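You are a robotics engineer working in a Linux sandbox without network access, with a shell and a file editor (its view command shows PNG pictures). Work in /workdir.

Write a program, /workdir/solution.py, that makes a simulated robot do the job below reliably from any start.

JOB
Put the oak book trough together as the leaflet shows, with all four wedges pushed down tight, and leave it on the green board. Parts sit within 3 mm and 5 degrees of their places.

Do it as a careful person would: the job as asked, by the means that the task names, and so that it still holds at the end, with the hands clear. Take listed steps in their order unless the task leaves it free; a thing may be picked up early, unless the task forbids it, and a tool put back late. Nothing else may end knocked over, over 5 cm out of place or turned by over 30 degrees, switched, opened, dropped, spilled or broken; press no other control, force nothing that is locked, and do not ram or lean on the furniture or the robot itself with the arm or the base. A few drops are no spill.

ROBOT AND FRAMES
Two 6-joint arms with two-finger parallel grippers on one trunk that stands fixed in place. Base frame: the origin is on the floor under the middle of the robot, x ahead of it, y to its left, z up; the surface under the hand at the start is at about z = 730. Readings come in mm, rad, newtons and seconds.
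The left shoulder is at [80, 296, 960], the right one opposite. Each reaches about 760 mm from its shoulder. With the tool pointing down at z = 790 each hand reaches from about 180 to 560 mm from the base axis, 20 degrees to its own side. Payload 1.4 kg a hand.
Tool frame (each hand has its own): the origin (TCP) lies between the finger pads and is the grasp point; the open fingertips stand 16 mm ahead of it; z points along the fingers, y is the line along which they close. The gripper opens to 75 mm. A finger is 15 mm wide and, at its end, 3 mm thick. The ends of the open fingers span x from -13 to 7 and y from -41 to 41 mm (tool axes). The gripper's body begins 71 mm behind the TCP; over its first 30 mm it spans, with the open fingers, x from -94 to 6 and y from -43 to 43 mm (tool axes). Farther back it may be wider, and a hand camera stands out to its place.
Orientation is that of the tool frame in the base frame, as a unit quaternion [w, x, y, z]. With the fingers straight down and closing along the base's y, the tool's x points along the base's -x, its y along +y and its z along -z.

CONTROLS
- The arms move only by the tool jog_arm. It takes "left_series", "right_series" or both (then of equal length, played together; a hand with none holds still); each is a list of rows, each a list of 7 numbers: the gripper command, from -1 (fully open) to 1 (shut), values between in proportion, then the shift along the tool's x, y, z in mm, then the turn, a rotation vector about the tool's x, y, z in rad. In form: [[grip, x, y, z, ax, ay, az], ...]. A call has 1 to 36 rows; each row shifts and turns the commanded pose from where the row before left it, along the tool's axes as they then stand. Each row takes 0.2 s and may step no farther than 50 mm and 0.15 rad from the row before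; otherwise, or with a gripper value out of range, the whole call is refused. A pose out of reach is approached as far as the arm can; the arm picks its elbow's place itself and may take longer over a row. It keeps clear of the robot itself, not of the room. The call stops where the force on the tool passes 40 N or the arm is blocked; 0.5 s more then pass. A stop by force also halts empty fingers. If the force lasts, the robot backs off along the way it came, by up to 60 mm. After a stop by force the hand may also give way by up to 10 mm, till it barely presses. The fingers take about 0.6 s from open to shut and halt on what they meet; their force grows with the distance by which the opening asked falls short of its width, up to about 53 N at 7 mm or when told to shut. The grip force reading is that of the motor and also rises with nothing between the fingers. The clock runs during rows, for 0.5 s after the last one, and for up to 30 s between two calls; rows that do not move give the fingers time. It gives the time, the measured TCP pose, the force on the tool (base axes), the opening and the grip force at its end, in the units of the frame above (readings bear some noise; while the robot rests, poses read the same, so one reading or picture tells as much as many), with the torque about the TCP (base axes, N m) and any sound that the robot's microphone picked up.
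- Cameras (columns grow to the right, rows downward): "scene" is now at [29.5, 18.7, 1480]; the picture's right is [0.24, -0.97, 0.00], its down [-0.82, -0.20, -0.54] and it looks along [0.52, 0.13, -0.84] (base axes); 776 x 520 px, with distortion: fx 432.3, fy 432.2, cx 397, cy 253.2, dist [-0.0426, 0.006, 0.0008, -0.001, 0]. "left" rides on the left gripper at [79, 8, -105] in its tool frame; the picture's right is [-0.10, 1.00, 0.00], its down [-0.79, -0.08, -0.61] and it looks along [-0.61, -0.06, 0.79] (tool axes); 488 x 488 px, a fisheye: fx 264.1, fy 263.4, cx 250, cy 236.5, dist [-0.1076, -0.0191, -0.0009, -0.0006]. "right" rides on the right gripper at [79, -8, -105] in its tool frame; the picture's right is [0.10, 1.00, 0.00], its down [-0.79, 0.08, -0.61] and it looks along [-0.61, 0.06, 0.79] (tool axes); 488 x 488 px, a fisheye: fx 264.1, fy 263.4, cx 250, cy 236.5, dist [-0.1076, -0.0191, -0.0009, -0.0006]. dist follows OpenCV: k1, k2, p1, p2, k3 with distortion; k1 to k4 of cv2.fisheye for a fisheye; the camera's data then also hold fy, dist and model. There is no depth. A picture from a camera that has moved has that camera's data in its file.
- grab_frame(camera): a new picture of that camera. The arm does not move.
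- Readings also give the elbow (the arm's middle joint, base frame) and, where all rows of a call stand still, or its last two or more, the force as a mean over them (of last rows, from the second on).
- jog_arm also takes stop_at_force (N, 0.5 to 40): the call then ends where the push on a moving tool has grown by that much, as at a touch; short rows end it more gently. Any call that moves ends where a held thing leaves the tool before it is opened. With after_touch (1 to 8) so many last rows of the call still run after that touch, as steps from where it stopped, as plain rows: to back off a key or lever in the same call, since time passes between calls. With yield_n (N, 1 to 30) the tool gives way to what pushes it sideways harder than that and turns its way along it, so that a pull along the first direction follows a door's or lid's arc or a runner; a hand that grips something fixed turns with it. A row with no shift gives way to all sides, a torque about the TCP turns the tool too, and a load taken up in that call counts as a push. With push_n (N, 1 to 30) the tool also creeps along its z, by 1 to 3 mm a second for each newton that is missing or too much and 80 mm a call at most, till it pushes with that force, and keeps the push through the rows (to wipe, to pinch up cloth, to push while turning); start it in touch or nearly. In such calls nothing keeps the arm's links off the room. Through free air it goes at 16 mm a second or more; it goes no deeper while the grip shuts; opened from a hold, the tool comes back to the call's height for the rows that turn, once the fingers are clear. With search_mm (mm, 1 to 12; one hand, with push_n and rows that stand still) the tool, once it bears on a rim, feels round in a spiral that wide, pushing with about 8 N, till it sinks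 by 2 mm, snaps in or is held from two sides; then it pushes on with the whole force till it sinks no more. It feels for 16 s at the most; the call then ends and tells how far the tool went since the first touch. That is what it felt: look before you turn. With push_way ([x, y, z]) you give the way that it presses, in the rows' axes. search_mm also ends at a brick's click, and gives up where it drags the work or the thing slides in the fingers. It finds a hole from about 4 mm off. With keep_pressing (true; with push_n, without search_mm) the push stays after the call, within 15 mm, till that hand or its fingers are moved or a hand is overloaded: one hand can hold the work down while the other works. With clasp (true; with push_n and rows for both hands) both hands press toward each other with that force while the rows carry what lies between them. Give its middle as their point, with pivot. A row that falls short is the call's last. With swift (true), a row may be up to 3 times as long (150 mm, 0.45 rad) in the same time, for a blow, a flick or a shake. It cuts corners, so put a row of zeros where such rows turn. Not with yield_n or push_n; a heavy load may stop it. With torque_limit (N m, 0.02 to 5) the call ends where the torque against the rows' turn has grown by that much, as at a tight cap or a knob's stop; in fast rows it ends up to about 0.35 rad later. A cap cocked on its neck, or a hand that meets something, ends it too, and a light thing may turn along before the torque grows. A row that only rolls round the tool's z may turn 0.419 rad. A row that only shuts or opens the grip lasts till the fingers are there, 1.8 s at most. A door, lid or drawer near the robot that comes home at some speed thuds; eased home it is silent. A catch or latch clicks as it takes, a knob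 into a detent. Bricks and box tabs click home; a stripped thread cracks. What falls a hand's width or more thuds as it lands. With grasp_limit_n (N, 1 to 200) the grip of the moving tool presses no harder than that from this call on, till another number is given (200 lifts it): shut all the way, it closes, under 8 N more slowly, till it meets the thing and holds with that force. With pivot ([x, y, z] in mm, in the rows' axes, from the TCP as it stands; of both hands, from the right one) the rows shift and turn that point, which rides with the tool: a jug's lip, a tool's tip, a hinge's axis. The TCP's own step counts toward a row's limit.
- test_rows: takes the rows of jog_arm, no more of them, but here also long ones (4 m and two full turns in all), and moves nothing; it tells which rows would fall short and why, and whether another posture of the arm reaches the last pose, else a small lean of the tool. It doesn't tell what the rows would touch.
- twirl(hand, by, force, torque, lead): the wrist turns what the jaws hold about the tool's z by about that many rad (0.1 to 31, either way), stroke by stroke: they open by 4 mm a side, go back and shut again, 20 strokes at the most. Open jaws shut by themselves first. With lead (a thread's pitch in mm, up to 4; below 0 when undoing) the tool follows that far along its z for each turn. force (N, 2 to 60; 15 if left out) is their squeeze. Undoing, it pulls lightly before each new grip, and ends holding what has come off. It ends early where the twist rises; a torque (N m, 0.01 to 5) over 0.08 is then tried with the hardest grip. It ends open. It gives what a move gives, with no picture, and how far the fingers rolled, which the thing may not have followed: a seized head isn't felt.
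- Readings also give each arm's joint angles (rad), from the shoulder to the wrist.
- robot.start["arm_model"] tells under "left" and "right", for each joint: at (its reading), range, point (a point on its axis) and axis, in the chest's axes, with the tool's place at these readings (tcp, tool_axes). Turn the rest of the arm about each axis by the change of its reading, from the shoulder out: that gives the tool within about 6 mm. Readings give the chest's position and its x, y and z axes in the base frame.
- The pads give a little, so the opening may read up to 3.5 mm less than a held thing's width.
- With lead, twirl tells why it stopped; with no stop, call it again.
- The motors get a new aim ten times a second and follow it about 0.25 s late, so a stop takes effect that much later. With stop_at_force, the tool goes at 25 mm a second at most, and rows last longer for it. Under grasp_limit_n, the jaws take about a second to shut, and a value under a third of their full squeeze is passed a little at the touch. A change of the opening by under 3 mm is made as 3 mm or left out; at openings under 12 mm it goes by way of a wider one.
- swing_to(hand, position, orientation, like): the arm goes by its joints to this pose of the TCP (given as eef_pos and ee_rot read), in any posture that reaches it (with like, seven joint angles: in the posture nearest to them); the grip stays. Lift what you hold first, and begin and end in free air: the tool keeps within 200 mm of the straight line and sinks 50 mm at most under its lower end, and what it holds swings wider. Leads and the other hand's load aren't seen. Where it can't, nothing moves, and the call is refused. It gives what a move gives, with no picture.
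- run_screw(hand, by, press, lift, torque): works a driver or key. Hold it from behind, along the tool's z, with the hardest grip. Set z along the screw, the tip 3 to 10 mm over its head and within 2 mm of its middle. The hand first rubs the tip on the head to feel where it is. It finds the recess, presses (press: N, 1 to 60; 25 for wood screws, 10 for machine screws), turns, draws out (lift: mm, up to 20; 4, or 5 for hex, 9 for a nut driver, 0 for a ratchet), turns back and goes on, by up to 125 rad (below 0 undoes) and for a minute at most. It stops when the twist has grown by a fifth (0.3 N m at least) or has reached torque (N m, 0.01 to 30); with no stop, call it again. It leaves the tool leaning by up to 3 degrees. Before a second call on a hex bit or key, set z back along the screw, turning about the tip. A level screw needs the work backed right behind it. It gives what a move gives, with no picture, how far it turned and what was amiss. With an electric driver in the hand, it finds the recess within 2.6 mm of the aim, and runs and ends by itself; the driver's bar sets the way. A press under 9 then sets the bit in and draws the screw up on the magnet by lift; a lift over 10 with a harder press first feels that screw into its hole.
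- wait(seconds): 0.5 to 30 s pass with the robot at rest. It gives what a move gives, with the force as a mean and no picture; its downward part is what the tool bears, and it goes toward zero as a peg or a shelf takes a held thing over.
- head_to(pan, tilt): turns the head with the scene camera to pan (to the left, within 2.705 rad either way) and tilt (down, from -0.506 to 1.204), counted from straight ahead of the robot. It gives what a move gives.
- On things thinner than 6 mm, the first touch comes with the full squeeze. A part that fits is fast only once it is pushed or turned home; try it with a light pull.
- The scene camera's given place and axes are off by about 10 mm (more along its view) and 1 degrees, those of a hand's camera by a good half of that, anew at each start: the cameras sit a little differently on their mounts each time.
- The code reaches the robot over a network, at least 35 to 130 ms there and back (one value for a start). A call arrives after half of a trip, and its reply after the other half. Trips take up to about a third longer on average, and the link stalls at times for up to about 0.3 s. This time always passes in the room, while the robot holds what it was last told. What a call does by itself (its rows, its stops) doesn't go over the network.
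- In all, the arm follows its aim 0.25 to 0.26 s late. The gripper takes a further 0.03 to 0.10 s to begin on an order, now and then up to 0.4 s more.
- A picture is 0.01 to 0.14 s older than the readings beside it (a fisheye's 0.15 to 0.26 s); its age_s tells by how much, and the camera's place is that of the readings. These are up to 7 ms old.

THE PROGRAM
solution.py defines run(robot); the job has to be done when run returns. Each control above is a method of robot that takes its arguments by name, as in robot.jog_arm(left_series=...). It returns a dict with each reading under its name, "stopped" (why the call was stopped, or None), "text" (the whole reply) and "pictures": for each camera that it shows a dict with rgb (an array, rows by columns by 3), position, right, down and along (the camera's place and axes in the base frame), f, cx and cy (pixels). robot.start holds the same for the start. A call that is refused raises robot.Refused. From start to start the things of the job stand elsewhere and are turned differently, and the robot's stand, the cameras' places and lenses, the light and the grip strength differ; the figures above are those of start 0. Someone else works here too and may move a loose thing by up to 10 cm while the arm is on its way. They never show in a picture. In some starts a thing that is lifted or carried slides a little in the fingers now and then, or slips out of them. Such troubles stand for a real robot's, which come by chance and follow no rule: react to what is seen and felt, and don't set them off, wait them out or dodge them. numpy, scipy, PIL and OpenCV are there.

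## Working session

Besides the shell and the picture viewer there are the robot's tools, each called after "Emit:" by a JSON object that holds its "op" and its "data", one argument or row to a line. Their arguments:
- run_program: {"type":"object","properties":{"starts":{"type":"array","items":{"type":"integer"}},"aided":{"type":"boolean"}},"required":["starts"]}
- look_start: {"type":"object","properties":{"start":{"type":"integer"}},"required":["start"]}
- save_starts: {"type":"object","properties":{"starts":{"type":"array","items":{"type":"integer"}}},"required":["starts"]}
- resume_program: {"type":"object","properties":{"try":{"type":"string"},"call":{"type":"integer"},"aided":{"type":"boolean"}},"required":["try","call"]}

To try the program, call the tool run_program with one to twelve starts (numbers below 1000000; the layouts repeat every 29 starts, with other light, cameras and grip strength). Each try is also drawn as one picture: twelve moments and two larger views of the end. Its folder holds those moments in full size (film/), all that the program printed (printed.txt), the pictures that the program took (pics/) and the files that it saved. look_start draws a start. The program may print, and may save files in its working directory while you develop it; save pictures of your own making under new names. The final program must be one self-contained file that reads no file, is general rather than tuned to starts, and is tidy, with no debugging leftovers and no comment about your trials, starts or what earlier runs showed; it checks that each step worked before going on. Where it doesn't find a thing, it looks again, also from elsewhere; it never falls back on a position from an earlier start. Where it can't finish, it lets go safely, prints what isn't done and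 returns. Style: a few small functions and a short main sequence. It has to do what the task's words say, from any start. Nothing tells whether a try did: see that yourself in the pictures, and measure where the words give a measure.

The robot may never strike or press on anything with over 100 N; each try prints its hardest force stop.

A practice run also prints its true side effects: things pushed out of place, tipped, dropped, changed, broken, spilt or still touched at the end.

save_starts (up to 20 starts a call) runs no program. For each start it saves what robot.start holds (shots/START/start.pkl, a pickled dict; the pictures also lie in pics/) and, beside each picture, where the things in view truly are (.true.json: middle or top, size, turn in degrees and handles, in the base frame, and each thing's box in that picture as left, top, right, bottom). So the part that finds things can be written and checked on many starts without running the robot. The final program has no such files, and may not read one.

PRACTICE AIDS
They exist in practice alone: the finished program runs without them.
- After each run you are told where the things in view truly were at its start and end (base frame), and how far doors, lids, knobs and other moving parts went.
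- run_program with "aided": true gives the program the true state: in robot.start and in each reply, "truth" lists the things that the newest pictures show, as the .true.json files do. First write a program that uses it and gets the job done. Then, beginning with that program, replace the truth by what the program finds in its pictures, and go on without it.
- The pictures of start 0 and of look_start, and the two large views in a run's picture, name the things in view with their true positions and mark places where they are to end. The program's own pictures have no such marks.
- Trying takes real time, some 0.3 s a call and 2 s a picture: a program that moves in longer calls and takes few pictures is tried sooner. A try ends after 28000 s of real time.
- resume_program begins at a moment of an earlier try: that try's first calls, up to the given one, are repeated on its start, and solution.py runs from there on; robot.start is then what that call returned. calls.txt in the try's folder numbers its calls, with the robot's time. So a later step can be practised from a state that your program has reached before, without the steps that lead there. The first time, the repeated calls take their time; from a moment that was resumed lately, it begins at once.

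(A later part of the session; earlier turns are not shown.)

```bash
cd /workdir; wc -l src/*.py; cat src/a_geom.py src/b_kit.py
```

```text
  133 src/a_geom.py
   69 src/b_kit.py
  212 src/c_see.py
   39 src/d_kin.py
  172 src/e_hand.py
  126 src/f_bench.py
  126 src/f_find.py
  164 src/g_move.py
  195 src/h_grip.py
  156 src/i_join.py
  137 src/j_wedge.py
   76 src/z_main.py
 1605 total
import collections
import functools
import itertools

import cv2
import numpy as np
from scipy.spatial import ConvexHull
from scipy.spatial.distance import cdist
from scipy.spatial.transform import Rotation

# ---------------------------------------------------------------- poses (4 x 4, mm)

X, Y, Z = np.eye(3)
norm = np.linalg.norm


def pose(at=(0, 0, 0), turn=(0, 0, 0)):
    """A pose from a position and a rotation vector (rad) or matrix."""
    T = np.eye(4)
    T[:3, :3] = turn if np.ndim(turn) == 2 else Rotation.from_rotvec(turn).as_matrix()
    T[:3, 3] = at
    return T


def shift(x=0.0, y=0.0, z=0.0):
    return pose((x, y, z))


def spin(axis, degrees):
    return pose(turn=axis * np.radians(degrees))


def inv(T):
    return pose(-T[:3, :3].T @ T[:3, 3], T[:3, :3].T)


def apply(T, points):
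    return np.asarray(points, float) @ T[:3, :3].T + T[:3, 3]


def rotvec(T):
    return Rotation.from_matrix(T[:3, :3]).as_rotvec()


def gap(A, B):
    """Shift and turn (base axes) that take pose A to pose B."""
    return np.r_[B[:3, 3] - A[:3, 3], rotvec(B @ inv(A))]


def moved(T, step):
    """Pose T shifted and turned about its own origin (base axes)."""
    return pose(T[:3, 3] + step[:3], pose(turn=step[3:])[:3, :3] @ T[:3, :3])


def lever(arm):
    """Turns a small motion about one point into the same motion about a point `arm` from it."""
    return np.block([[np.eye(3), np.cross(np.eye(3), arm).T], [np.zeros((3, 3)), np.eye(3)]])


def between(A, B, step):
    """Poses along the straight way from A to B, about `step` mm apart."""
    change = gap(A, B)
    count = int(max(norm(change[:3]), 300 * norm(change[3:])) / step) + 1
    return [moved(A, change * k / count) for k in range(1, count + 1)]


def heading(T):
    return np.degrees(np.arctan2(T[1, 0] - T[0, 1], T[0, 0] + T[1, 1]))


# ---------------------------------------------------------------- shapes


def box(xs, ys, zs):
    return np.array(list(itertools.product(xs, ys, zs)), float)


def planes(corners):
    return np.unique(ConvexHull(corners).equations.round(6), axis=0)


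def span(faces, origin, rays):
    """Where the rays enter and leave a convex body, in ray lengths."""
    slope = rays @ faces[:, :3].T
    slope[np.abs(slope) < 1e-9] = 1e-9
    t = -(faces[:, :3] @ origin + faces[:, 3]) / slope
    return np.where(slope < 0, t, 0).max(1).clip(0), np.where(slope > 0, t, 1e9).min(1)


class Shape:
    """Convex solids less convex holes, with points sampled along their sharp edges."""

    def __init__(self, solids, holes=(), colour="oak", pitch=1.5):
        self.solids, self.holes = [planes(c) for c in solids], [planes(c) for c in holes]
        self.pieces, self.corners, self.colour, self.pitch = solids, np.vstack(solids), colour, pitch
        edges = [self.edges(c, 1) for c in solids] + [self.edges(c, -1) for c in holes]
        self.points, self.along, self.side_a, self.side_b = (np.vstack(e) for e in zip(*edges))

    def contains(self, points, margin=0.0):
        def within(bodies, grow):
            return sum(((points @ f[:, :3].T + f[:, 3] < grow).all(-1) for f in bodies), np.zeros(points.shape[:-1], bool))
        return within(self.solids, margin) & ~within(self.holes, -margin)

    def distance(self, points):
        return np.min([(points @ f[:, :3].T + f[:, 3]).max(1) for f in self.solids], axis=0)

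    def edges(self, corners, sign):
        """Point, direction and both face normals along the outer edges that this piece makes."""
        faces, rows = planes(corners), []
        on = np.abs(corners @ faces[:, :3].T + faces[:, 3]) < 1e-3
        for i, j in itertools.combinations(range(len(corners)), 2):
            shared = faces[on[i] & on[j], :3] * sign
            if len(shared) == 2:
                length = norm(corners[j] - corners[i])
                along, n = (corners[j] - corners[i]) / length, int(length / self.pitch)
                for k in range(n):
                    p = corners[i] + along * length * (k + 0.5) / n
                    rows += [(p, along, shared[0] * s, shared[1] * t) for s, t in ([(1, 1)] if sign > 0 else [(1, -1), (-1, 1)])]
        p, along, a, b = (np.array(c) for c in zip(*rows))
        probes = [self.contains(p + 0.05 * (a * s + b * t)) for s, t in ((-1, -1), (1, -0.9), (-0.9, 1), (1, 1))]
        keep = probes[0] & ~probes[1] & ~probes[2] & ~probes[3]
        return p[keep], along[keep], a[keep], b[keep]

    def first_hit(self, origin, rays):
        """How far along each ray (in ray lengths) the shape begins."""
        first = np.full(len(rays), np.inf)
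        holes = [span(f, origin, rays) for f in self.holes]
        for faces in self.solids:
            near, far = span(faces, origin, rays)
            for enter, leave in holes:
                near = np.where((enter <= near + 1e-4) & (leave > near) & (leave > enter), leave + 1e-4, near)
            first = np.where(near < far, np.minimum(first, near), first)
        return first


# ---------------------------------------------------------------- the kit
# Part axes, as in the finished trough: x to the back, y to the left, z up.

BOARD_Z = 740.0
SHOULDER, TIP = 110.0, 164.0
ENTRY = TIP - SHOULDER
END_HALF = 9.0
SLOT_Y, SLOT_HALF = (126.2, 142.7), 4.2
MORTISE = {"shelf": (-21.0, 39.2), "rail": (45.2, 105.7)}
TENON = {"shelf": (16.0, 9.0), "rail": (9.0, 12.0)}
BODY = {"shelf": (29.0, 9.0), "rail": (9.0, 22.0)}
WEDGE_LENGTH, TIGHT = 64.0, 45.0
POCKETS = (-60, -20, 20, 60)
WEIGHT = {"shelf": 2.0, "rail": 1.5, "end": 1.8, "block": 1.1, "wedge": 0.05}


def bar_shape(kind):
    (w, h), (a, b) = BODY[kind], TENON[kind]
    tenons = np.vstack([box((-a, a), (1.5 - TIP, TIP - 1.5), (-b, b)), box((1.5 - a, a - 1.5), (-TIP, TIP), (1.5 - b, b - 1.5))])
    slots = [box((-SLOT_HALF, SLOT_HALF), np.multiply(SLOT_Y, s), (-b, b)) for s in (1, -1)]
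    return Shape([box((-w, w), (-SHOULDER, SHOULDER), (-h, h)), tenons], slots)


def end_shape():
    faces = (-END_HALF, END_HALF)
    outline = [(x, y, z) for x, z in ((-70, 0), (70, 0), (70, 125), (60, 135), (0, 135), (-70, 70)) for y in faces]
    holes = [np.vstack([box((-40, 40), faces, [0]), box((-40, 25), faces, [11.3])])]
    for kind, (x, z) in MORTISE.items():
        a, b = np.add(TENON[kind], 0.6)
        holes.append(box((x - a, x + a), faces, (z - b, z + b)))
    return Shape([np.array(outline, float)], holes)


SHAPES = {
    "board": Shape([box((-165, 165), (-380, 380), (-1, 0))], colour="green", pitch=4),
    "shelf": bar_shape("shelf"),
    "rail": bar_shape("rail"),
    "end": end_shape(),
    "block": Shape([box((-85, 85), (-22, 22), (0, 30))], colour="pale"),
    "wedge": Shape([np.vstack([box((-x, x), (-y, y), [z]) for x, y, z in
                               ((3, 4.1, 0), (3.8, 4.85, 0.8), (3.8, 8.35, 63.2), (3, 7.6, WEDGE_LENGTH))])], colour="dark", pitch=1),
}


def seat_of(kind):
    """Where a bar or the right end sits, in the axes of the left end."""
    if kind == "end":
        return shift(y=-2 * (SHOULDER + END_HALF))
    return shift(MORTISE[kind][0], -SHOULDER - END_HALF, MORTISE[kind][1])


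def slot_of(kind, side, depth=TIGHT, short=0.0):
    """A wedge whose tip is so far down its slot, in the axes of a bar that is so far short of home. At first it leans away from the end."""
    lean = np.interp(depth, (10, TIGHT), (8, 3.2))
    return shift(0, side * (135.35 + short / 2), TENON[kind][1]) @ spin(X, -lean * side) @ shift(z=-depth)


def finger_shape(sign):
    levels = [box((back, 7), (0, sign * thick), [z]) for z, back, thick in
              ((15, -6, 1.3), (-5, -22.5, 4.8), (-14, -28, 6.5), (-37, -43, 16), (-51.5, -57, 22), (-64, -57, 22))]
    return Shape([np.vstack(pair) for pair in zip(levels, levels[1:])], colour="grey")


FINGERS = {sign: finger_shape(sign) for sign in (1, -1)}
PALM = Shape([box((-94, 6), (-43, 43), (-101, -65))], pitch=10)
FINGER_POINTS = np.vstack([box(np.linspace(back, 7, int(-back / 12) + 2), (0, thick), [z]) for z, back, thick in
                           ((16, -7, 3), (6, -15, 4), (-5, -24, 5), (-15, -33, 7), (-26, -44, 12), (-38, -58, 17), (-52, -98, 22))])
```

```bash
cd /workdir; cat src/c_see.py src/d_kin.py
```

```text
# ---------------------------------------------------------------- seeing

COARSE, FINE = (36, 24), (16, 10, 6, 4, 2.5, 2)


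class Thing:
    """Something with a pose: a part, a hand or a camera. It moves with its parent."""

    def __init__(self, name, T, shape=None, parent=None):
        self.name, self.T, self.shape = name, T, shape
        self.parent, self.children = None, []
        self.found, self.in_view, self.handled = 0.0, 0, False
        self.attach(parent, 0, 0)

    def attach(self, parent, mm, degrees, frame=None):
        """From now on it rides on the parent, and may stray by so much along and about the frame's axes, else the base's."""
        if self.parent:
            self.parent.children.remove(self)
        if parent:
            parent.children.append(self)
        self.parent, self.slack = parent, np.r_[np.ones(3) * mm, np.ones(3) * np.radians(degrees)]
        self.pivot = None if frame is None else inv(self.T) @ frame

    def rest(self):
        give = 0.4 * self.handled
        self.attach(None, (1.5, 1.5, give), (give, give, 1))

    def freedom(self, scale=1.0):
        frame = pose(self.at) if self.pivot is None else self.T @ self.pivot
        return lever(self.at - frame[:3, 3]) @ np.kron(np.eye(2), frame[:3, :3]) * self.slack * scale

    def place(self, T):
        motion = T @ inv(self.T)
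        for child in self.children:
            child.place(motion @ child.T)
        self.T = pose(T[:3, 3], rotvec(T))

    def lineage(self):
        return [self] + (self.parent.lineage() if self.parent else [])

    def family(self):
        return [self] + [t for child in self.children for t in child.family()]

    @property
    def at(self):
        return self.T[:3, 3]


def camera_pose(picture):
    T = pose(picture["position"], np.column_stack([picture[k] for k in ("right", "down", "along")]))
    return pose(T[:3, 3], rotvec(T))


class View:
    """A picture with its camera."""

    def __init__(self, picture, camera):
        self.lens, self.camera = picture, camera
        self.fisheye = picture["model"] == "fisheye"
        self.rgb = cv2.GaussianBlur(picture["rgb"].astype(np.float32), (0, 0), 0.6)
        if self.fisheye:
            grey = np.median(self.rgb[400:470, 215:285].reshape(-1, 3), axis=0) + 6
            self.rgb *= np.float32(grey[1] / grey) ** 0.8

    def project(self, points):
        """Pixels of base-frame points, and whether they fall inside the picture."""
        x, y, z = np.moveaxis(apply(inv(self.camera.T), points), -1, 0)
        k, lens = self.lens["dist"], self.lens
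        r = np.hypot(x, y) + 1e-9
        angle = np.arctan2(r, z)
        if self.fisheye:
            scale = angle * np.polyval([k[3], k[2], k[1], k[0], 1], angle ** 2) / r
            u, v = x * scale, y * scale
        else:
            x, y = x / np.maximum(z, 1), y / np.maximum(z, 1)
            r2 = x * x + y * y
            scale = np.polyval([k[4], k[1], k[0], 1], r2)
            u = x * scale + 2 * k[2] * x * y + k[3] * (r2 + 2 * x * x)
            v = y * scale + 2 * k[3] * x * y + k[2] * (r2 + 2 * y * y)
        u, v = lens["cx"] + lens["f"] * u, lens["cy"] + lens["fy"] * v
        rows, columns = self.rgb.shape[:2]
        inside = (angle < 1.03) & (u > 4) & (v > 4) & (u < columns - 5) & (v < rows - 5)
        return np.stack([u, v], -1), inside

    def sample(self, pixels):
        flat = pixels.reshape(len(pixels), -1, 2).astype(np.float32)
        return cv2.remap(self.rgb, flat, None, cv2.INTER_CUBIC, borderMode=cv2.BORDER_REPLICATE).reshape(pixels.shape[:-1] + (3,)).clip(0)


def likeness(rgb, colour):
    """0 to 1: how well pixels go with a material."""
    red, green, blue = np.moveaxis(np.log(rgb + 6), -1, 0)

    def above(value, level, width):
        return 0.5 + 0.5 * np.tanh((value - level) / width)
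    if colour == "green":
        return above(green - red, 0.07, 0.07)
    if colour == "oak":
        depth = np.clip((5.75 - green) / 0.75, 0.4, 1)  # bright light washes the colour out
        return above((red - green) / depth, 0.0, 0.07) * above((red - blue) / depth, 0.25, 0.15)
    if colour == "pale":
        return above(red - green, -0.04, 0.05) * above(red, 4.2, 0.3)
    if colour == "dark":
        return above(red - green, 0.1, 0.1) * above(-green, -4.5, 0.3)
    return above(-np.abs(red - blue), -0.3, 0.1) * above(-np.abs(red - green), -0.17, 0.06) * above(-green, -4.7, 0.3)


def visible_edges(view, thing, blockers):
    """Indices of the thing's edge points that the camera sees, and which of them lie on its outline."""
    shape, eye = thing.shape, apply(inv(thing.T), view.camera.at)
    to_eye = eye - shape.points
    distance = norm(to_eye, axis=1)
    a, b = ((side * to_eye).sum(1) / distance for side in (shape.side_a, shape.side_b))
    outline = (np.maximum(a, b) > 0.02) & (np.minimum(a, b) <= 0.02)
    crease = (np.minimum(a, b) > 0.2) & ((shape.side_a * shape.side_b).sum(1) < 0.5)
    points = apply(thing.T, shape.points)
    length = shape.pitch * view.lens["f"] / distance * norm(np.cross(shape.along, to_eye), axis=1) / distance
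    spaced = np.diff(np.floor(np.cumsum(length) / 3), prepend=-1) > 0
    index = np.flatnonzero((outline | crease) & spaced & view.project(points)[1])
    for T, blocker in blockers:
        local = inv(T)
        origin = apply(local, view.camera.at)
        index = index[blocker.first_hit(origin, apply(local, points[index]) - origin) > 1 - 0.6 / distance[index]]
    return index, outline[index]


def match_edges(view, thing, index, outline, reach):
    """For each edge point: where it is, its miss in pixels, the miss's change per mm, and a weight."""
    shape, R = thing.shape, thing.T[:3, :3]
    points = apply(thing.T, shape.points[index])
    pixels = view.project(points)[0]
    rate = np.stack([view.project(points + 0.1 * axis)[0] - pixels for axis in (X, Y, Z)], -1) / 0.1
    along = np.einsum("nij,nj->ni", rate, shape.along[index] @ R.T)
    along /= norm(along, axis=1, keepdims=True) + 1e-9
    out = along[:, ::-1] * [1, -1]
    bulge = np.einsum("nij,nj->ni", rate, (shape.side_a[index] + shape.side_b[index]) @ R.T)
    out *= np.where((out * bulge).sum(1) < 0, -1, 1)[:, None]
    steps = np.arange(-reach - 2, reach + 2.1, 0.5)
    line = pixels[:, None] + steps[:, None] * out[:, None]
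    profile = sum(view.sample(line + s * along[:, None]) for s in (-1.2, 0, 1.2)) / 3
    slope = norm(profile[:, 5:-3] - profile[:, 3:-5], axis=2)
    like = likeness(profile, shape.colour)
    inner, outer = like[:, :-8], like[:, 8:]
    fits = np.where(outline[:, None], inner * (1 - 0.8 * outer), 0.3 * np.minimum(inner, outer))
    contrast = slope / (norm(profile[:, 4:-4], axis=2) + 30)
    peak = np.zeros(slope.shape, bool)
    peak[:, 1:-1] = (slope[:, 1:-1] >= slope[:, :-2]) & (slope[:, 1:-1] > slope[:, 2:])
    quality = peak * fits * np.clip((contrast - 0.02) / 0.08, 0, 1)
    best = (quality * np.sqrt(contrast) * np.exp(-0.5 * (steps[4:-4] / (0.7 * reach)) ** 2)).argmax(1).clip(1, slope.shape[1] - 2)
    n = np.arange(len(best))
    left, mid, right = slope[n, best - 1], slope[n, best], slope[n, best + 1]
    miss = steps[4:-4][best] + 0.25 * (left - right) / np.minimum(left - 2 * mid + right, -1e-6)
    rate = np.einsum("ni,nij->nj", out, rate)
    near = np.hypot(1, 0.25 * norm(rate, axis=1))  # close to the lens, the shape's own errors show
    return points, miss.clip(-reach, reach) / near, rate / near[:, None], quality[n, best]


def edge_misses(views, things, freedom, blockers, reach):
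    """The edge points' misses, how the free motions change them, their weights, and a count of hits for each thing."""
    solid = [(t.T, t.shape) for t in [*things, *blockers]]
    rows, misses, weights, tally = [np.zeros((0, 6 * len(freedom)))], [[]], [[]], {t: np.zeros(2) for t in things}
    for view, thing in itertools.product(views, things):
        index, outline = visible_edges(view, thing, solid)
        if len(index):
            points, miss, rate, weight = match_edges(view, thing, index, outline, reach)
            if view.fisheye == views[0].fisheye:
                tally[thing] += ((weight > 0.05) & (np.abs(miss) < 1.3) & outline).sum(), outline.sum()
            signs = {f: (f in thing.lineage()) - (f in view.camera.lineage()) for f in freedom}
            rows.append(np.hstack([s * np.hstack([rate, np.cross(points - f.at, rate)]) @ freedom[f] for f, s in signs.items()]))
            misses.append(miss)
            weights.append(weight)
    return np.vstack(rows), np.concatenate(misses), np.concatenate(weights), tally


def fit(views, things, freedom, blockers=(), reaches=FINE):
    """Moves the things in `freedom` till the edges agree with the pictures.

    Notes on each thing how much of its outline is in view and what share of that was found; gives the share over all."""
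    free = list(freedom)
    total = np.zeros(6 * len(free))
    for reach in reaches:
        for _ in range(4):
            J, miss, weight, tally = edge_misses(views, things, freedom, blockers, reach)
            step = np.zeros(len(total))
            for scale in reach * np.array([0.8, 0.5, 0.35, 0.25]):
                w = weight / (1 + ((miss - J @ step) / scale) ** 2) ** 2 / (reach / 2) ** 2
                step = np.linalg.solve(J.T @ (J * w[:, None]) + np.eye(len(step)), J.T @ (w * miss) - total)
            total += step
            for f, change in zip(free, step.reshape(-1, 6)):
                f.place(moved(f.T, freedom[f] @ change))
            if np.abs(J @ step).max(initial=0) < reach / 4:
                break
    for thing, (found, seen) in tally.items():
        thing.found, thing.in_view = found / max(seen, 1), seen
    found, seen = sum(tally.values())
    return found / max(seen, 1)


def best_fit(views, things, thing, seeds, scale, blockers, passes=(COARSE, FINE), enough=0.85):
    """Fits one thing from several first guesses and keeps the best."""
    results = []
    for seed in seeds:
        thing.place(seed)
        shares = [fit(views, things, {thing: thing.freedom(scale)}, blockers, reaches) for reaches in passes]
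        results.append((shares[-1] * min(1, sum(t.in_view for t in things) / 12), thing.T))
        if results[-1][0] > enough:
            break
    share, T = max(results, key=lambda r: r[0])
    thing.place(T)
    return share


# ---------------------------------------------------------------- the arms' geometry

SIDES = {"left": 1, "right": -1}
JOINTS = [0, 1, 3, 4, 5, 6]
LOW, HIGH = np.array([-2.58, -1.53, 0.035, -1.53, 0.035, -2.05]), np.array([3.01, 2.05, 3.05, 1.53, 3.1, 2.05])
UPPER_ARM, FOREARM, CRANK, WRIST = 264.0, np.hypot(60, 245), np.arctan2(60, 245), 74.0
WRIST_TO_TCP = np.array([44.0, 0.0, 166.3])


def tool(yaw=0.0, pitch=0.0):
    """Fingers down and closing along y; then swung forward by pitch and round by yaw (degrees)."""
    return spin(Z, yaw) @ spin(Y, 180 - pitch)


def links(side, q):
    """Poses of the elbow, the forearm's end, the wrist and the tool."""
    s = SIDES[side]
    elbow = pose((60, 300 * s, 960), -s * q[0] * Z) @ pose((20, 0, 0), q[1] * Y) @ shift(z=UPPER_ARM)
    forearm = elbow @ pose(turn=(q[2] - CRANK) * Y) @ shift(z=FOREARM)
    wrist = forearm @ pose(turn=(q[3] + CRANK) * Y) @ pose((0, 0, WRIST), s * (np.pi / 2 - q[4]) * X)
    return elbow, forearm, wrist, wrist @ pose(turn=-s * q[5] * Z) @ pose(WRIST_TO_TCP)


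def joints_for(side, T):
    """Joint angles for a tool pose, and how far they stay from the arm's limits (below 0: out of reach)."""
    s = SIDES[side]
    x, y, z = apply(T, -WRIST_TO_TCP) - (60, 300 * s, 960)
    azimuth = np.arctan2(y, x)
    R = pose(turn=-azimuth * Z)[:3, :3] @ T[:3, :3]
    pitch = np.arctan2(R[0, 2], R[2, 2]) % (2 * np.pi)
    ahead, up = np.hypot(x, y) - 20 - WRIST * np.sin(pitch), z - WRIST * np.cos(pitch)
    stretch = (ahead ** 2 + up ** 2 - UPPER_ARM ** 2 - FOREARM ** 2) / (2 * UPPER_ARM * FOREARM)
    bend = np.arccos(np.clip(stretch, -1, 1))
    shoulder = np.arctan2(ahead, up) - np.arctan2(FOREARM * np.sin(bend), UPPER_ARM + FOREARM * np.cos(bend))
    q = np.array([-s * azimuth, shoulder, bend + CRANK, pitch - shoulder - bend - CRANK,
                  np.arccos(-s * R[1, 2]), -s * np.arctan2(R[1, 0], R[1, 1])])
    return q, min((q - LOW).min(), (HIGH - q).min(), 0.98 - stretch)
```

```bash
cd /workdir; cat src/e_hand.py src/f_bench.py
```

```text
# ---------------------------------------------------------------- the hands

FRICTION = np.array([7, 23, 18, 10, 14, 9]) * 1e-3
JITTER = np.array([1.2, 3, 3.5, 1.7, 1.3, 1.5]) * 1e-3
STIFFNESS = np.array([80, 80, 80, 10, 10, 10]) * 1e3
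SUBSETS = [np.flatnonzero(s) for s in itertools.product((0, 1), repeat=6)][1:]


class Trouble(Exception):
    """A step did not go as it should; `part` is one that has to be found again."""

    def __init__(self, message, part=None):
        super().__init__(message)
        self.part = part


def read_pose(reply, side):
    w, x, y, z = reply[side + "_ee_rot"]
    return pose(reply[side + "_eef_pos"], Rotation.from_quat([x, y, z, w]).as_matrix())


class Hand(Thing):
    """An arm with its gripper and camera. Its pose is the true one, as far as the pictures have shown it."""

    def __init__(self, robot, side):
        super().__init__(side + " hand", read_pose(robot.start, side))
        self.robot, self.side, self.sign = robot, side, SIDES[side]
        self.attach(None, 6, 2)
        self.camera = Thing(side, camera_pose(robot.start["pictures"][side]))
        self.camera.attach(self, 4.5, 0.5)
        self.fingers = {s: Thing("finger", self.T, FINGERS[s], self) for s in (1, -1)}
        self.palm = Thing("palm", self.T, PALM, self)
        self.aim, self.grip, self.load, self.width, self.standing = self.T, -1.0, None, 0.0, False
        self.lead = np.array([FRICTION, FRICTION]) * 1.15
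        self.bias, self.base, self.offsets = np.zeros(12), np.eye(4), np.zeros(6)
        self.doubt = np.diag(np.r_[[0.04] * 6, [12] * 3, [0.03] * 3]) ** 2
        self.update(robot.start)

    def update(self, reply):
        self.reply, self.opening = reply, reply[self.side + "_opening"]
        self.q = joints_for(self.side, read_pose(reply, self.side))[0]
        self.place(self.pose_at(self.q))
        for s, finger in self.fingers.items():
            finger.place(self.T @ shift(y=s * self.opening / 2))

    def pose_at(self, q):
        return self.base @ links(self.side, q + self.offsets)[-1]

    def joints(self, T):
        q, stretch = joints_for(self.side, inv(self.base) @ T)
        q = q - self.offsets
        return q, min(stretch, joints_for(self.side, links(self.side, q)[-1])[1])

    def jacobian(self, point, q):
        T = self.pose_at(q)
        return lever(point - T[:3, 3]) @ np.column_stack([gap(T, self.pose_at(q + 1e-4 * e)) / 1e-4 for e in np.eye(6)])

    def learn(self, unloaded):
        """Takes in a measured pose: the arm's joint offsets and the lie of its base follow from it."""
        foot = shift(60, 300 * self.sign, 900)
        if unloaded:
            miss = gap(self.base @ links(self.side, self.q + self.bias[:6])[-1], self.T)
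            H = np.hstack([self.jacobian(self.at, self.q), lever(self.at - foot[:3, 3])])
            gain = self.doubt @ H.T @ np.linalg.inv(H @ self.doubt @ H.T + np.diag([4.0] * 3 + [0.016] * 3) ** 2)
            self.bias += gain @ miss
            self.doubt -= gain @ H @ self.doubt
            self.base = moved(foot, self.bias[6:]) @ inv(foot)
        self.offsets = joints_for(self.side, inv(self.base) @ self.T)[0] - self.q

    def play(self, path):
        """Sends joint angles as rows, one every 0.2 s."""
        rows = []
        for q in path:
            for T in between(self.aim, links(self.side, q)[-1], 42):
                step, self.aim = inv(self.aim) @ T, T
                rows.append([self.grip, *step[:3, 3].tolist(), *rotvec(step).tolist()])
        for k in range(0, len(rows), 36):
            self.update(self.robot.jog_arm(**{self.side + "_series": rows[k:k + 36]}))
            if self.reply["stopped"] or "out of reach" in self.reply["text"]:
                why = self.reply["stopped"] or "out of reach"
                self.relax()
                raise Trouble(f"the {self.name} was stopped: {why}")

    def relax(self):
        """Makes the arm's aim the pose where it stands."""
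        self.aim = read_pose(self.reply, self.side)
        self.update(self.robot.swing_to(hand=self.side, position=self.reply[self.side + "_eef_pos"], orientation=self.reply[self.side + "_ee_rot"]))

    def droop(self, q):
        """How far the aim has to lie from these joint angles to bear the load; where it stands on the board, only to keep it upright."""
        if not self.load:
            return np.zeros(6)
        T = self.pose_at(q)
        loads = [(apply(T @ inv(self.T) @ p.T, p.shape.corners.mean(0)), WEIGHT[p.name]) for p in self.load.family()]
        if self.standing:
            loads.append(((T @ inv(self.T) @ self.load.T)[:3, 3], -1 - sum(w for _, w in loads)))
        J = self.jacobian(T[:3, 3], q)
        return sum(weight * (lever(point - T[:3, 3]) @ J)[2] for point, weight in loads) / STIFFNESS

    def sag(self, q):
        return (self.lead[0] - self.lead[1]) * 0.35 + self.droop(q)

    def follow(self, path):
        """Goes through joint angles, leading each joint by its friction, and rests at the last."""
        steps = np.diff([self.q] + list(path), axis=0)
        rows = [q + self.sag(q) + 0.8 * FRICTION * np.tanh(step / 0.002) for q, step in zip(path, steps)]
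        self.play(rows + [rows[-1], path[-1] + self.sag(path[-1])])

    def glide(self, T, step=12):
        self.follow([self.joints(P)[0] for P in between(self.T, T, step)])

    def nudge(self, T, point, weights):
        """One short pulse toward a nearby pose, on the joints that do it most surely. Gives whether it moved any."""
        J = weights @ self.jacobian(point, self.q)
        miss = weights @ lever(point - self.at) @ gap(self.T, T)
        doubt = 0.1 * np.sum(J ** 2, axis=0)
        options = [(miss @ miss, np.zeros(6))]
        for some in SUBSETS:
            step, part = np.zeros(6), J[:, some]
            step[some] = np.linalg.solve(part.T @ part + np.diag(doubt[some]), part.T @ miss)
            options.append((np.sum((J @ step - miss) ** 2) + doubt @ step ** 2 + np.sum((part * JITTER[some]) ** 2), step))
        step = min(options, key=lambda o: o[0])[1] * 1.1
        if not step.any():
            return False
        way, before = np.sign(step), self.q
        used = ((way < 0).astype(int), np.arange(6))
        pulse = self.droop(before) + way * self.lead[used] + step + step.clip(-0.008, 0.008)
        self.play([before + np.where(way == 0, self.sag(before), pulse), before + step + self.sag(before)])
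        made = (self.q - before) * way
        short = 0.7 * (np.abs(step) - made)
        self.lead[used] += np.abs(way) * np.where(made < 0.001, np.maximum(short, 0.002), short).clip(-0.008, 0.008)
        self.lead = self.lead.clip(0.3 * FRICTION, 2.5 * FRICTION)
        return True

    def settle(self, T, within=1.0, point=None, axis=None, turn=50, tries=8):
        """Nudges till the point that rides with the tool is within so many mm of where pose T has it.

        A miss along the given axis counts little; a turn of one radian counts as `turn` mm."""
        tip = apply(inv(self.T), self.at if point is None else point)
        weights = np.diag([1.0] * 3 + [turn] * 3)
        if axis is not None:
            weights[:3, :3] -= 0.6 * np.outer(axis, axis)
        for _ in range(tries):
            point = apply(self.T, tip)
            if norm(weights @ lever(point - self.at) @ gap(self.T, T)) < within or not self.nudge(T, point, weights):
                break

    def push(self, point, force):
        """Bears on a point with a force (base axes) for a moment, by bending the soft joints."""
        bend = force @ self.jacobian(point, self.q)[:3] / STIFFNESS
        bend += FRICTION * np.tanh(bend / FRICTION)
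        for shares in ((0.2, 0.4, 0.6, 0.8, 1, 1, 1), (0.6, 0.3, 0, 0)):
            self.play([self.q + self.sag(self.q) + share * bend for share in shares])

    def set_opening(self, mm):
        self.grip = float(np.clip(1 - mm / 37.5, -1, 1))
        self.update(self.robot.jog_arm(**{self.side + "_series": [[self.grip, 0, 0, 0, 0, 0, 0]] * 3}))

    def balls(self, T, opening):
        """Centres and radii of balls that stand for the gripper, camera, wrist and forearm at a tool pose."""
        elbow, forearm, wrist, _ = (self.base @ P for P in links(self.side, joints_for(self.side, inv(self.base) @ T)[0]))
        camera = apply(inv(self.T), self.camera.at)
        fingers = FINGER_POINTS + [0, opening / 2, 0]
        half = max(43, opening / 2 + 22) - 12
        palm = box(np.linspace(-85, -5, 5), np.linspace(-half, half, 5), (-76, -90))
        groups = [(apply(T, np.vstack([fingers, fingers * [1, -1, 1]])), 0), (apply(T, palm), 13),
                  (apply(T, box([-44], [0], (-115, -140))), 32), (apply(T, [camera - (0, 0, 6)]), 19),
                  (apply(T, np.linspace(camera, (-15, 0, -125), 6)), 6), ([wrist[:3, 3]], 44),
                  (np.linspace(forearm[:3, 3], elbow[:3, 3], 6), 42)]
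        return np.vstack([g for g, _ in groups]), np.concatenate([np.full(len(g), r) for g, r in groups])


# ---------------------------------------------------------------- the bench: what is where

# For each kind of joined part: the point that it turns about, how far it may stray between two looks, and its limits (mm, degrees).
TENON_PLAY = (0.2, 1, 0.2, 1, 0.3, 1), (-0.3, -48, -0.3, -4, -2, -4), (0.3, 0, 0.3, 4, 2, 4)
PLAY = {"shelf": ((0, 119, 0), *TENON_PLAY), "rail": ((0, 119, 0), *TENON_PLAY), "end": ((-21, 0, 39), *TENON_PLAY),
        "wedge": ((0, 0, 30), (0.3, 0.5, 1.5, 1.5, 0.7, 1), (-0.4, -2, -3, -12, -2, -3), (0.4, 2, 35, 12, 2, 3))}


def misfit(part, target, point=(0, 0, 0)):
    """How far a point of the part is from where the target pose has it, and its turn in degrees, in the target's axes."""
    off = inv(target) @ part.T
    return np.r_[apply(off, point) - point, np.degrees(rotvec(off))]


def sunk(bar, end, side):
    """How far the bar's tenon on that side (1: left) reaches into or through the end."""
    return END_HALF + side * apply(inv(end.T) @ bar.T, (0, side * TIP, 0))[1]


class Bench:
    """The robot's hands and cameras, the board and the parts."""

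    def __init__(self, robot):
        self.robot = robot
        self.left, self.right = self.hands = Hand(robot, "left"), Hand(robot, "right")
        self.head = Thing("head", camera_pose(robot.start["pictures"]["scene"]))
        self.head.attach(None, 0.5, 0.05)
        self.head.camera = Thing("scene", self.head.T, parent=self.head)
        self.board = Thing("board", shift(z=BOARD_Z), SHAPES["board"])
        self.parts = [Thing(name, np.eye(4), SHAPES[name]) for name in ("shelf", "rail", "end", "end", "block")]
        self.shelf, self.rail, *self.ends, self.block = self.parts
        self.bars = self.shelf, self.rail
        self.wedges = [Thing("wedge", shift(x, 0, 5), SHAPES["wedge"]) for x in POCKETS]
        self.parts += self.wedges
        self.joints = {wedge: (self.block, wedge.T) for wedge in self.wedges}
        self.tight, self.views, self.block_home = [], [], None
        self.relink()

    def other(self, hand):
        return self.right if hand is self.left else self.left

    def seats(self, part):
        """Where a part can be joined: each host with the part's pose in its axes."""
        if part in self.wedges:
            return [(self.block, shift(x, 0, 5)) for x in POCKETS] + [(bar, slot_of(bar.name, s)) for bar in self.bars for s in (1, -1)]
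        if part is self.ends[1]:
            return [(self.shelf, inv(seat_of("shelf")) @ seat_of("end"))]
        return [(self.ends[0], seat_of(part.name))] if part in self.bars else []

    def wedge_in(self, bar, side):
        return next((w for w in self.wedges if self.host(w) is bar and self.joints[w][1][1, 3] * side > 0), None)

    def host(self, part):
        return self.joints.get(part, [None])[0]

    def short_of_home(self, part):
        """The part's misfit at its joint."""
        host, seat = self.joints[part]
        return misfit(part, host.T @ seat, PLAY[part.name][0])

    def view(self, camera):
        return View(self.robot.grab_frame(camera=camera.name)["pictures"][camera.name], camera)

    def blockers(self):
        return [t for hand in self.hands for t in (hand.palm, *hand.fingers.values())]

    def relink(self):
        """Hangs each part on what bears it: a hand, a part that it is joined to, or the board."""
        loads = {hand.load: hand for hand in self.hands if hand.load}
        for part in self.parts:
            part.attach(None, 0, 0)
        hung = list(loads)
        for root in list(loads) + self.parts:
            if root in loads:
                root.attach(loads[root], (1.5, 0.4, 1.5), (0.7, 1.5, 0.7), loads[root].T)
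            elif root in hung:
                continue
            else:
                root.rest()
                hung.append(root)
            chain = [] if root in self.wedges else [root]
            for near in chain:
                for part, (host, seat) in self.joints.items():
                    far = {part: host, host: part}.get(near)
                    if far and far not in hung:
                        point, stray, *limits = PLAY[part.name]
                        frame = host.T @ seat @ pose(point)
                        off = self.short_of_home(part).clip(*limits)
                        motion = frame @ pose(off[:3], np.radians(off[3:])) @ inv(part.T @ pose(point))
                        far.place((motion if far is part else inv(motion)) @ far.T)
                        far.attach(near, stray[:3], stray[3:], frame)
                        hung.append(far)
                        chain.append(far)

    def look(self, *eyes):
        """Takes pictures with these hands or the head, and brings their poses and those of the parts in line with them."""
        views = self.views = [self.view(eye.camera) for eye in eyes]
        self.relink()
        movers = [t for t in (*self.hands, self.head) if t in eyes or any(child in self.parts for child in t.children)]
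        free = sorted(movers + self.parts, key=lambda t: len(t.lineage()))

        def explain(start, scale=1, reaches=FINE, stray=None):
            for thing, (T, *_) in start.items():
                thing.place(T)
            if stray:
                others = [p for p in self.parts if p not in stray.family()]
                fit(views, [p for p in self.parts if p not in others], {stray: stray.freedom(8)}, others + self.blockers(), COARSE + FINE)
            share = fit(views, [self.board] + self.parts, {t: t.freedom(scale) for t in free}, self.blockers(), reaches)
            return share, {t: (t.T, t.found, t.in_view) for t in free}
        before = {t: (t.T,) for t in free}
        share, best = explain(before)
        if share < 0.85:
            share, best = max((share, best), explain(before, 2.5, COARSE + FINE), key=lambda r: r[0])
        for part in free:
            if best[part][2] > 30 and best[part][1] < 0.85:
                other_share, other = explain(best, 1, FINE[2:], part)
                if other[part][1] > best[part][1] + 0.05 and other_share > share and other[part][2] > 0.7 * best[part][2]:
                    share, best = other_share, other
        for thing, (T, thing.found, thing.in_view) in best.items():
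            thing.place(T)
        for hand in self.hands:
            if hand in movers:
                hand.learn(hand in eyes and share > 0.8 and not hand.load)
        return share
```

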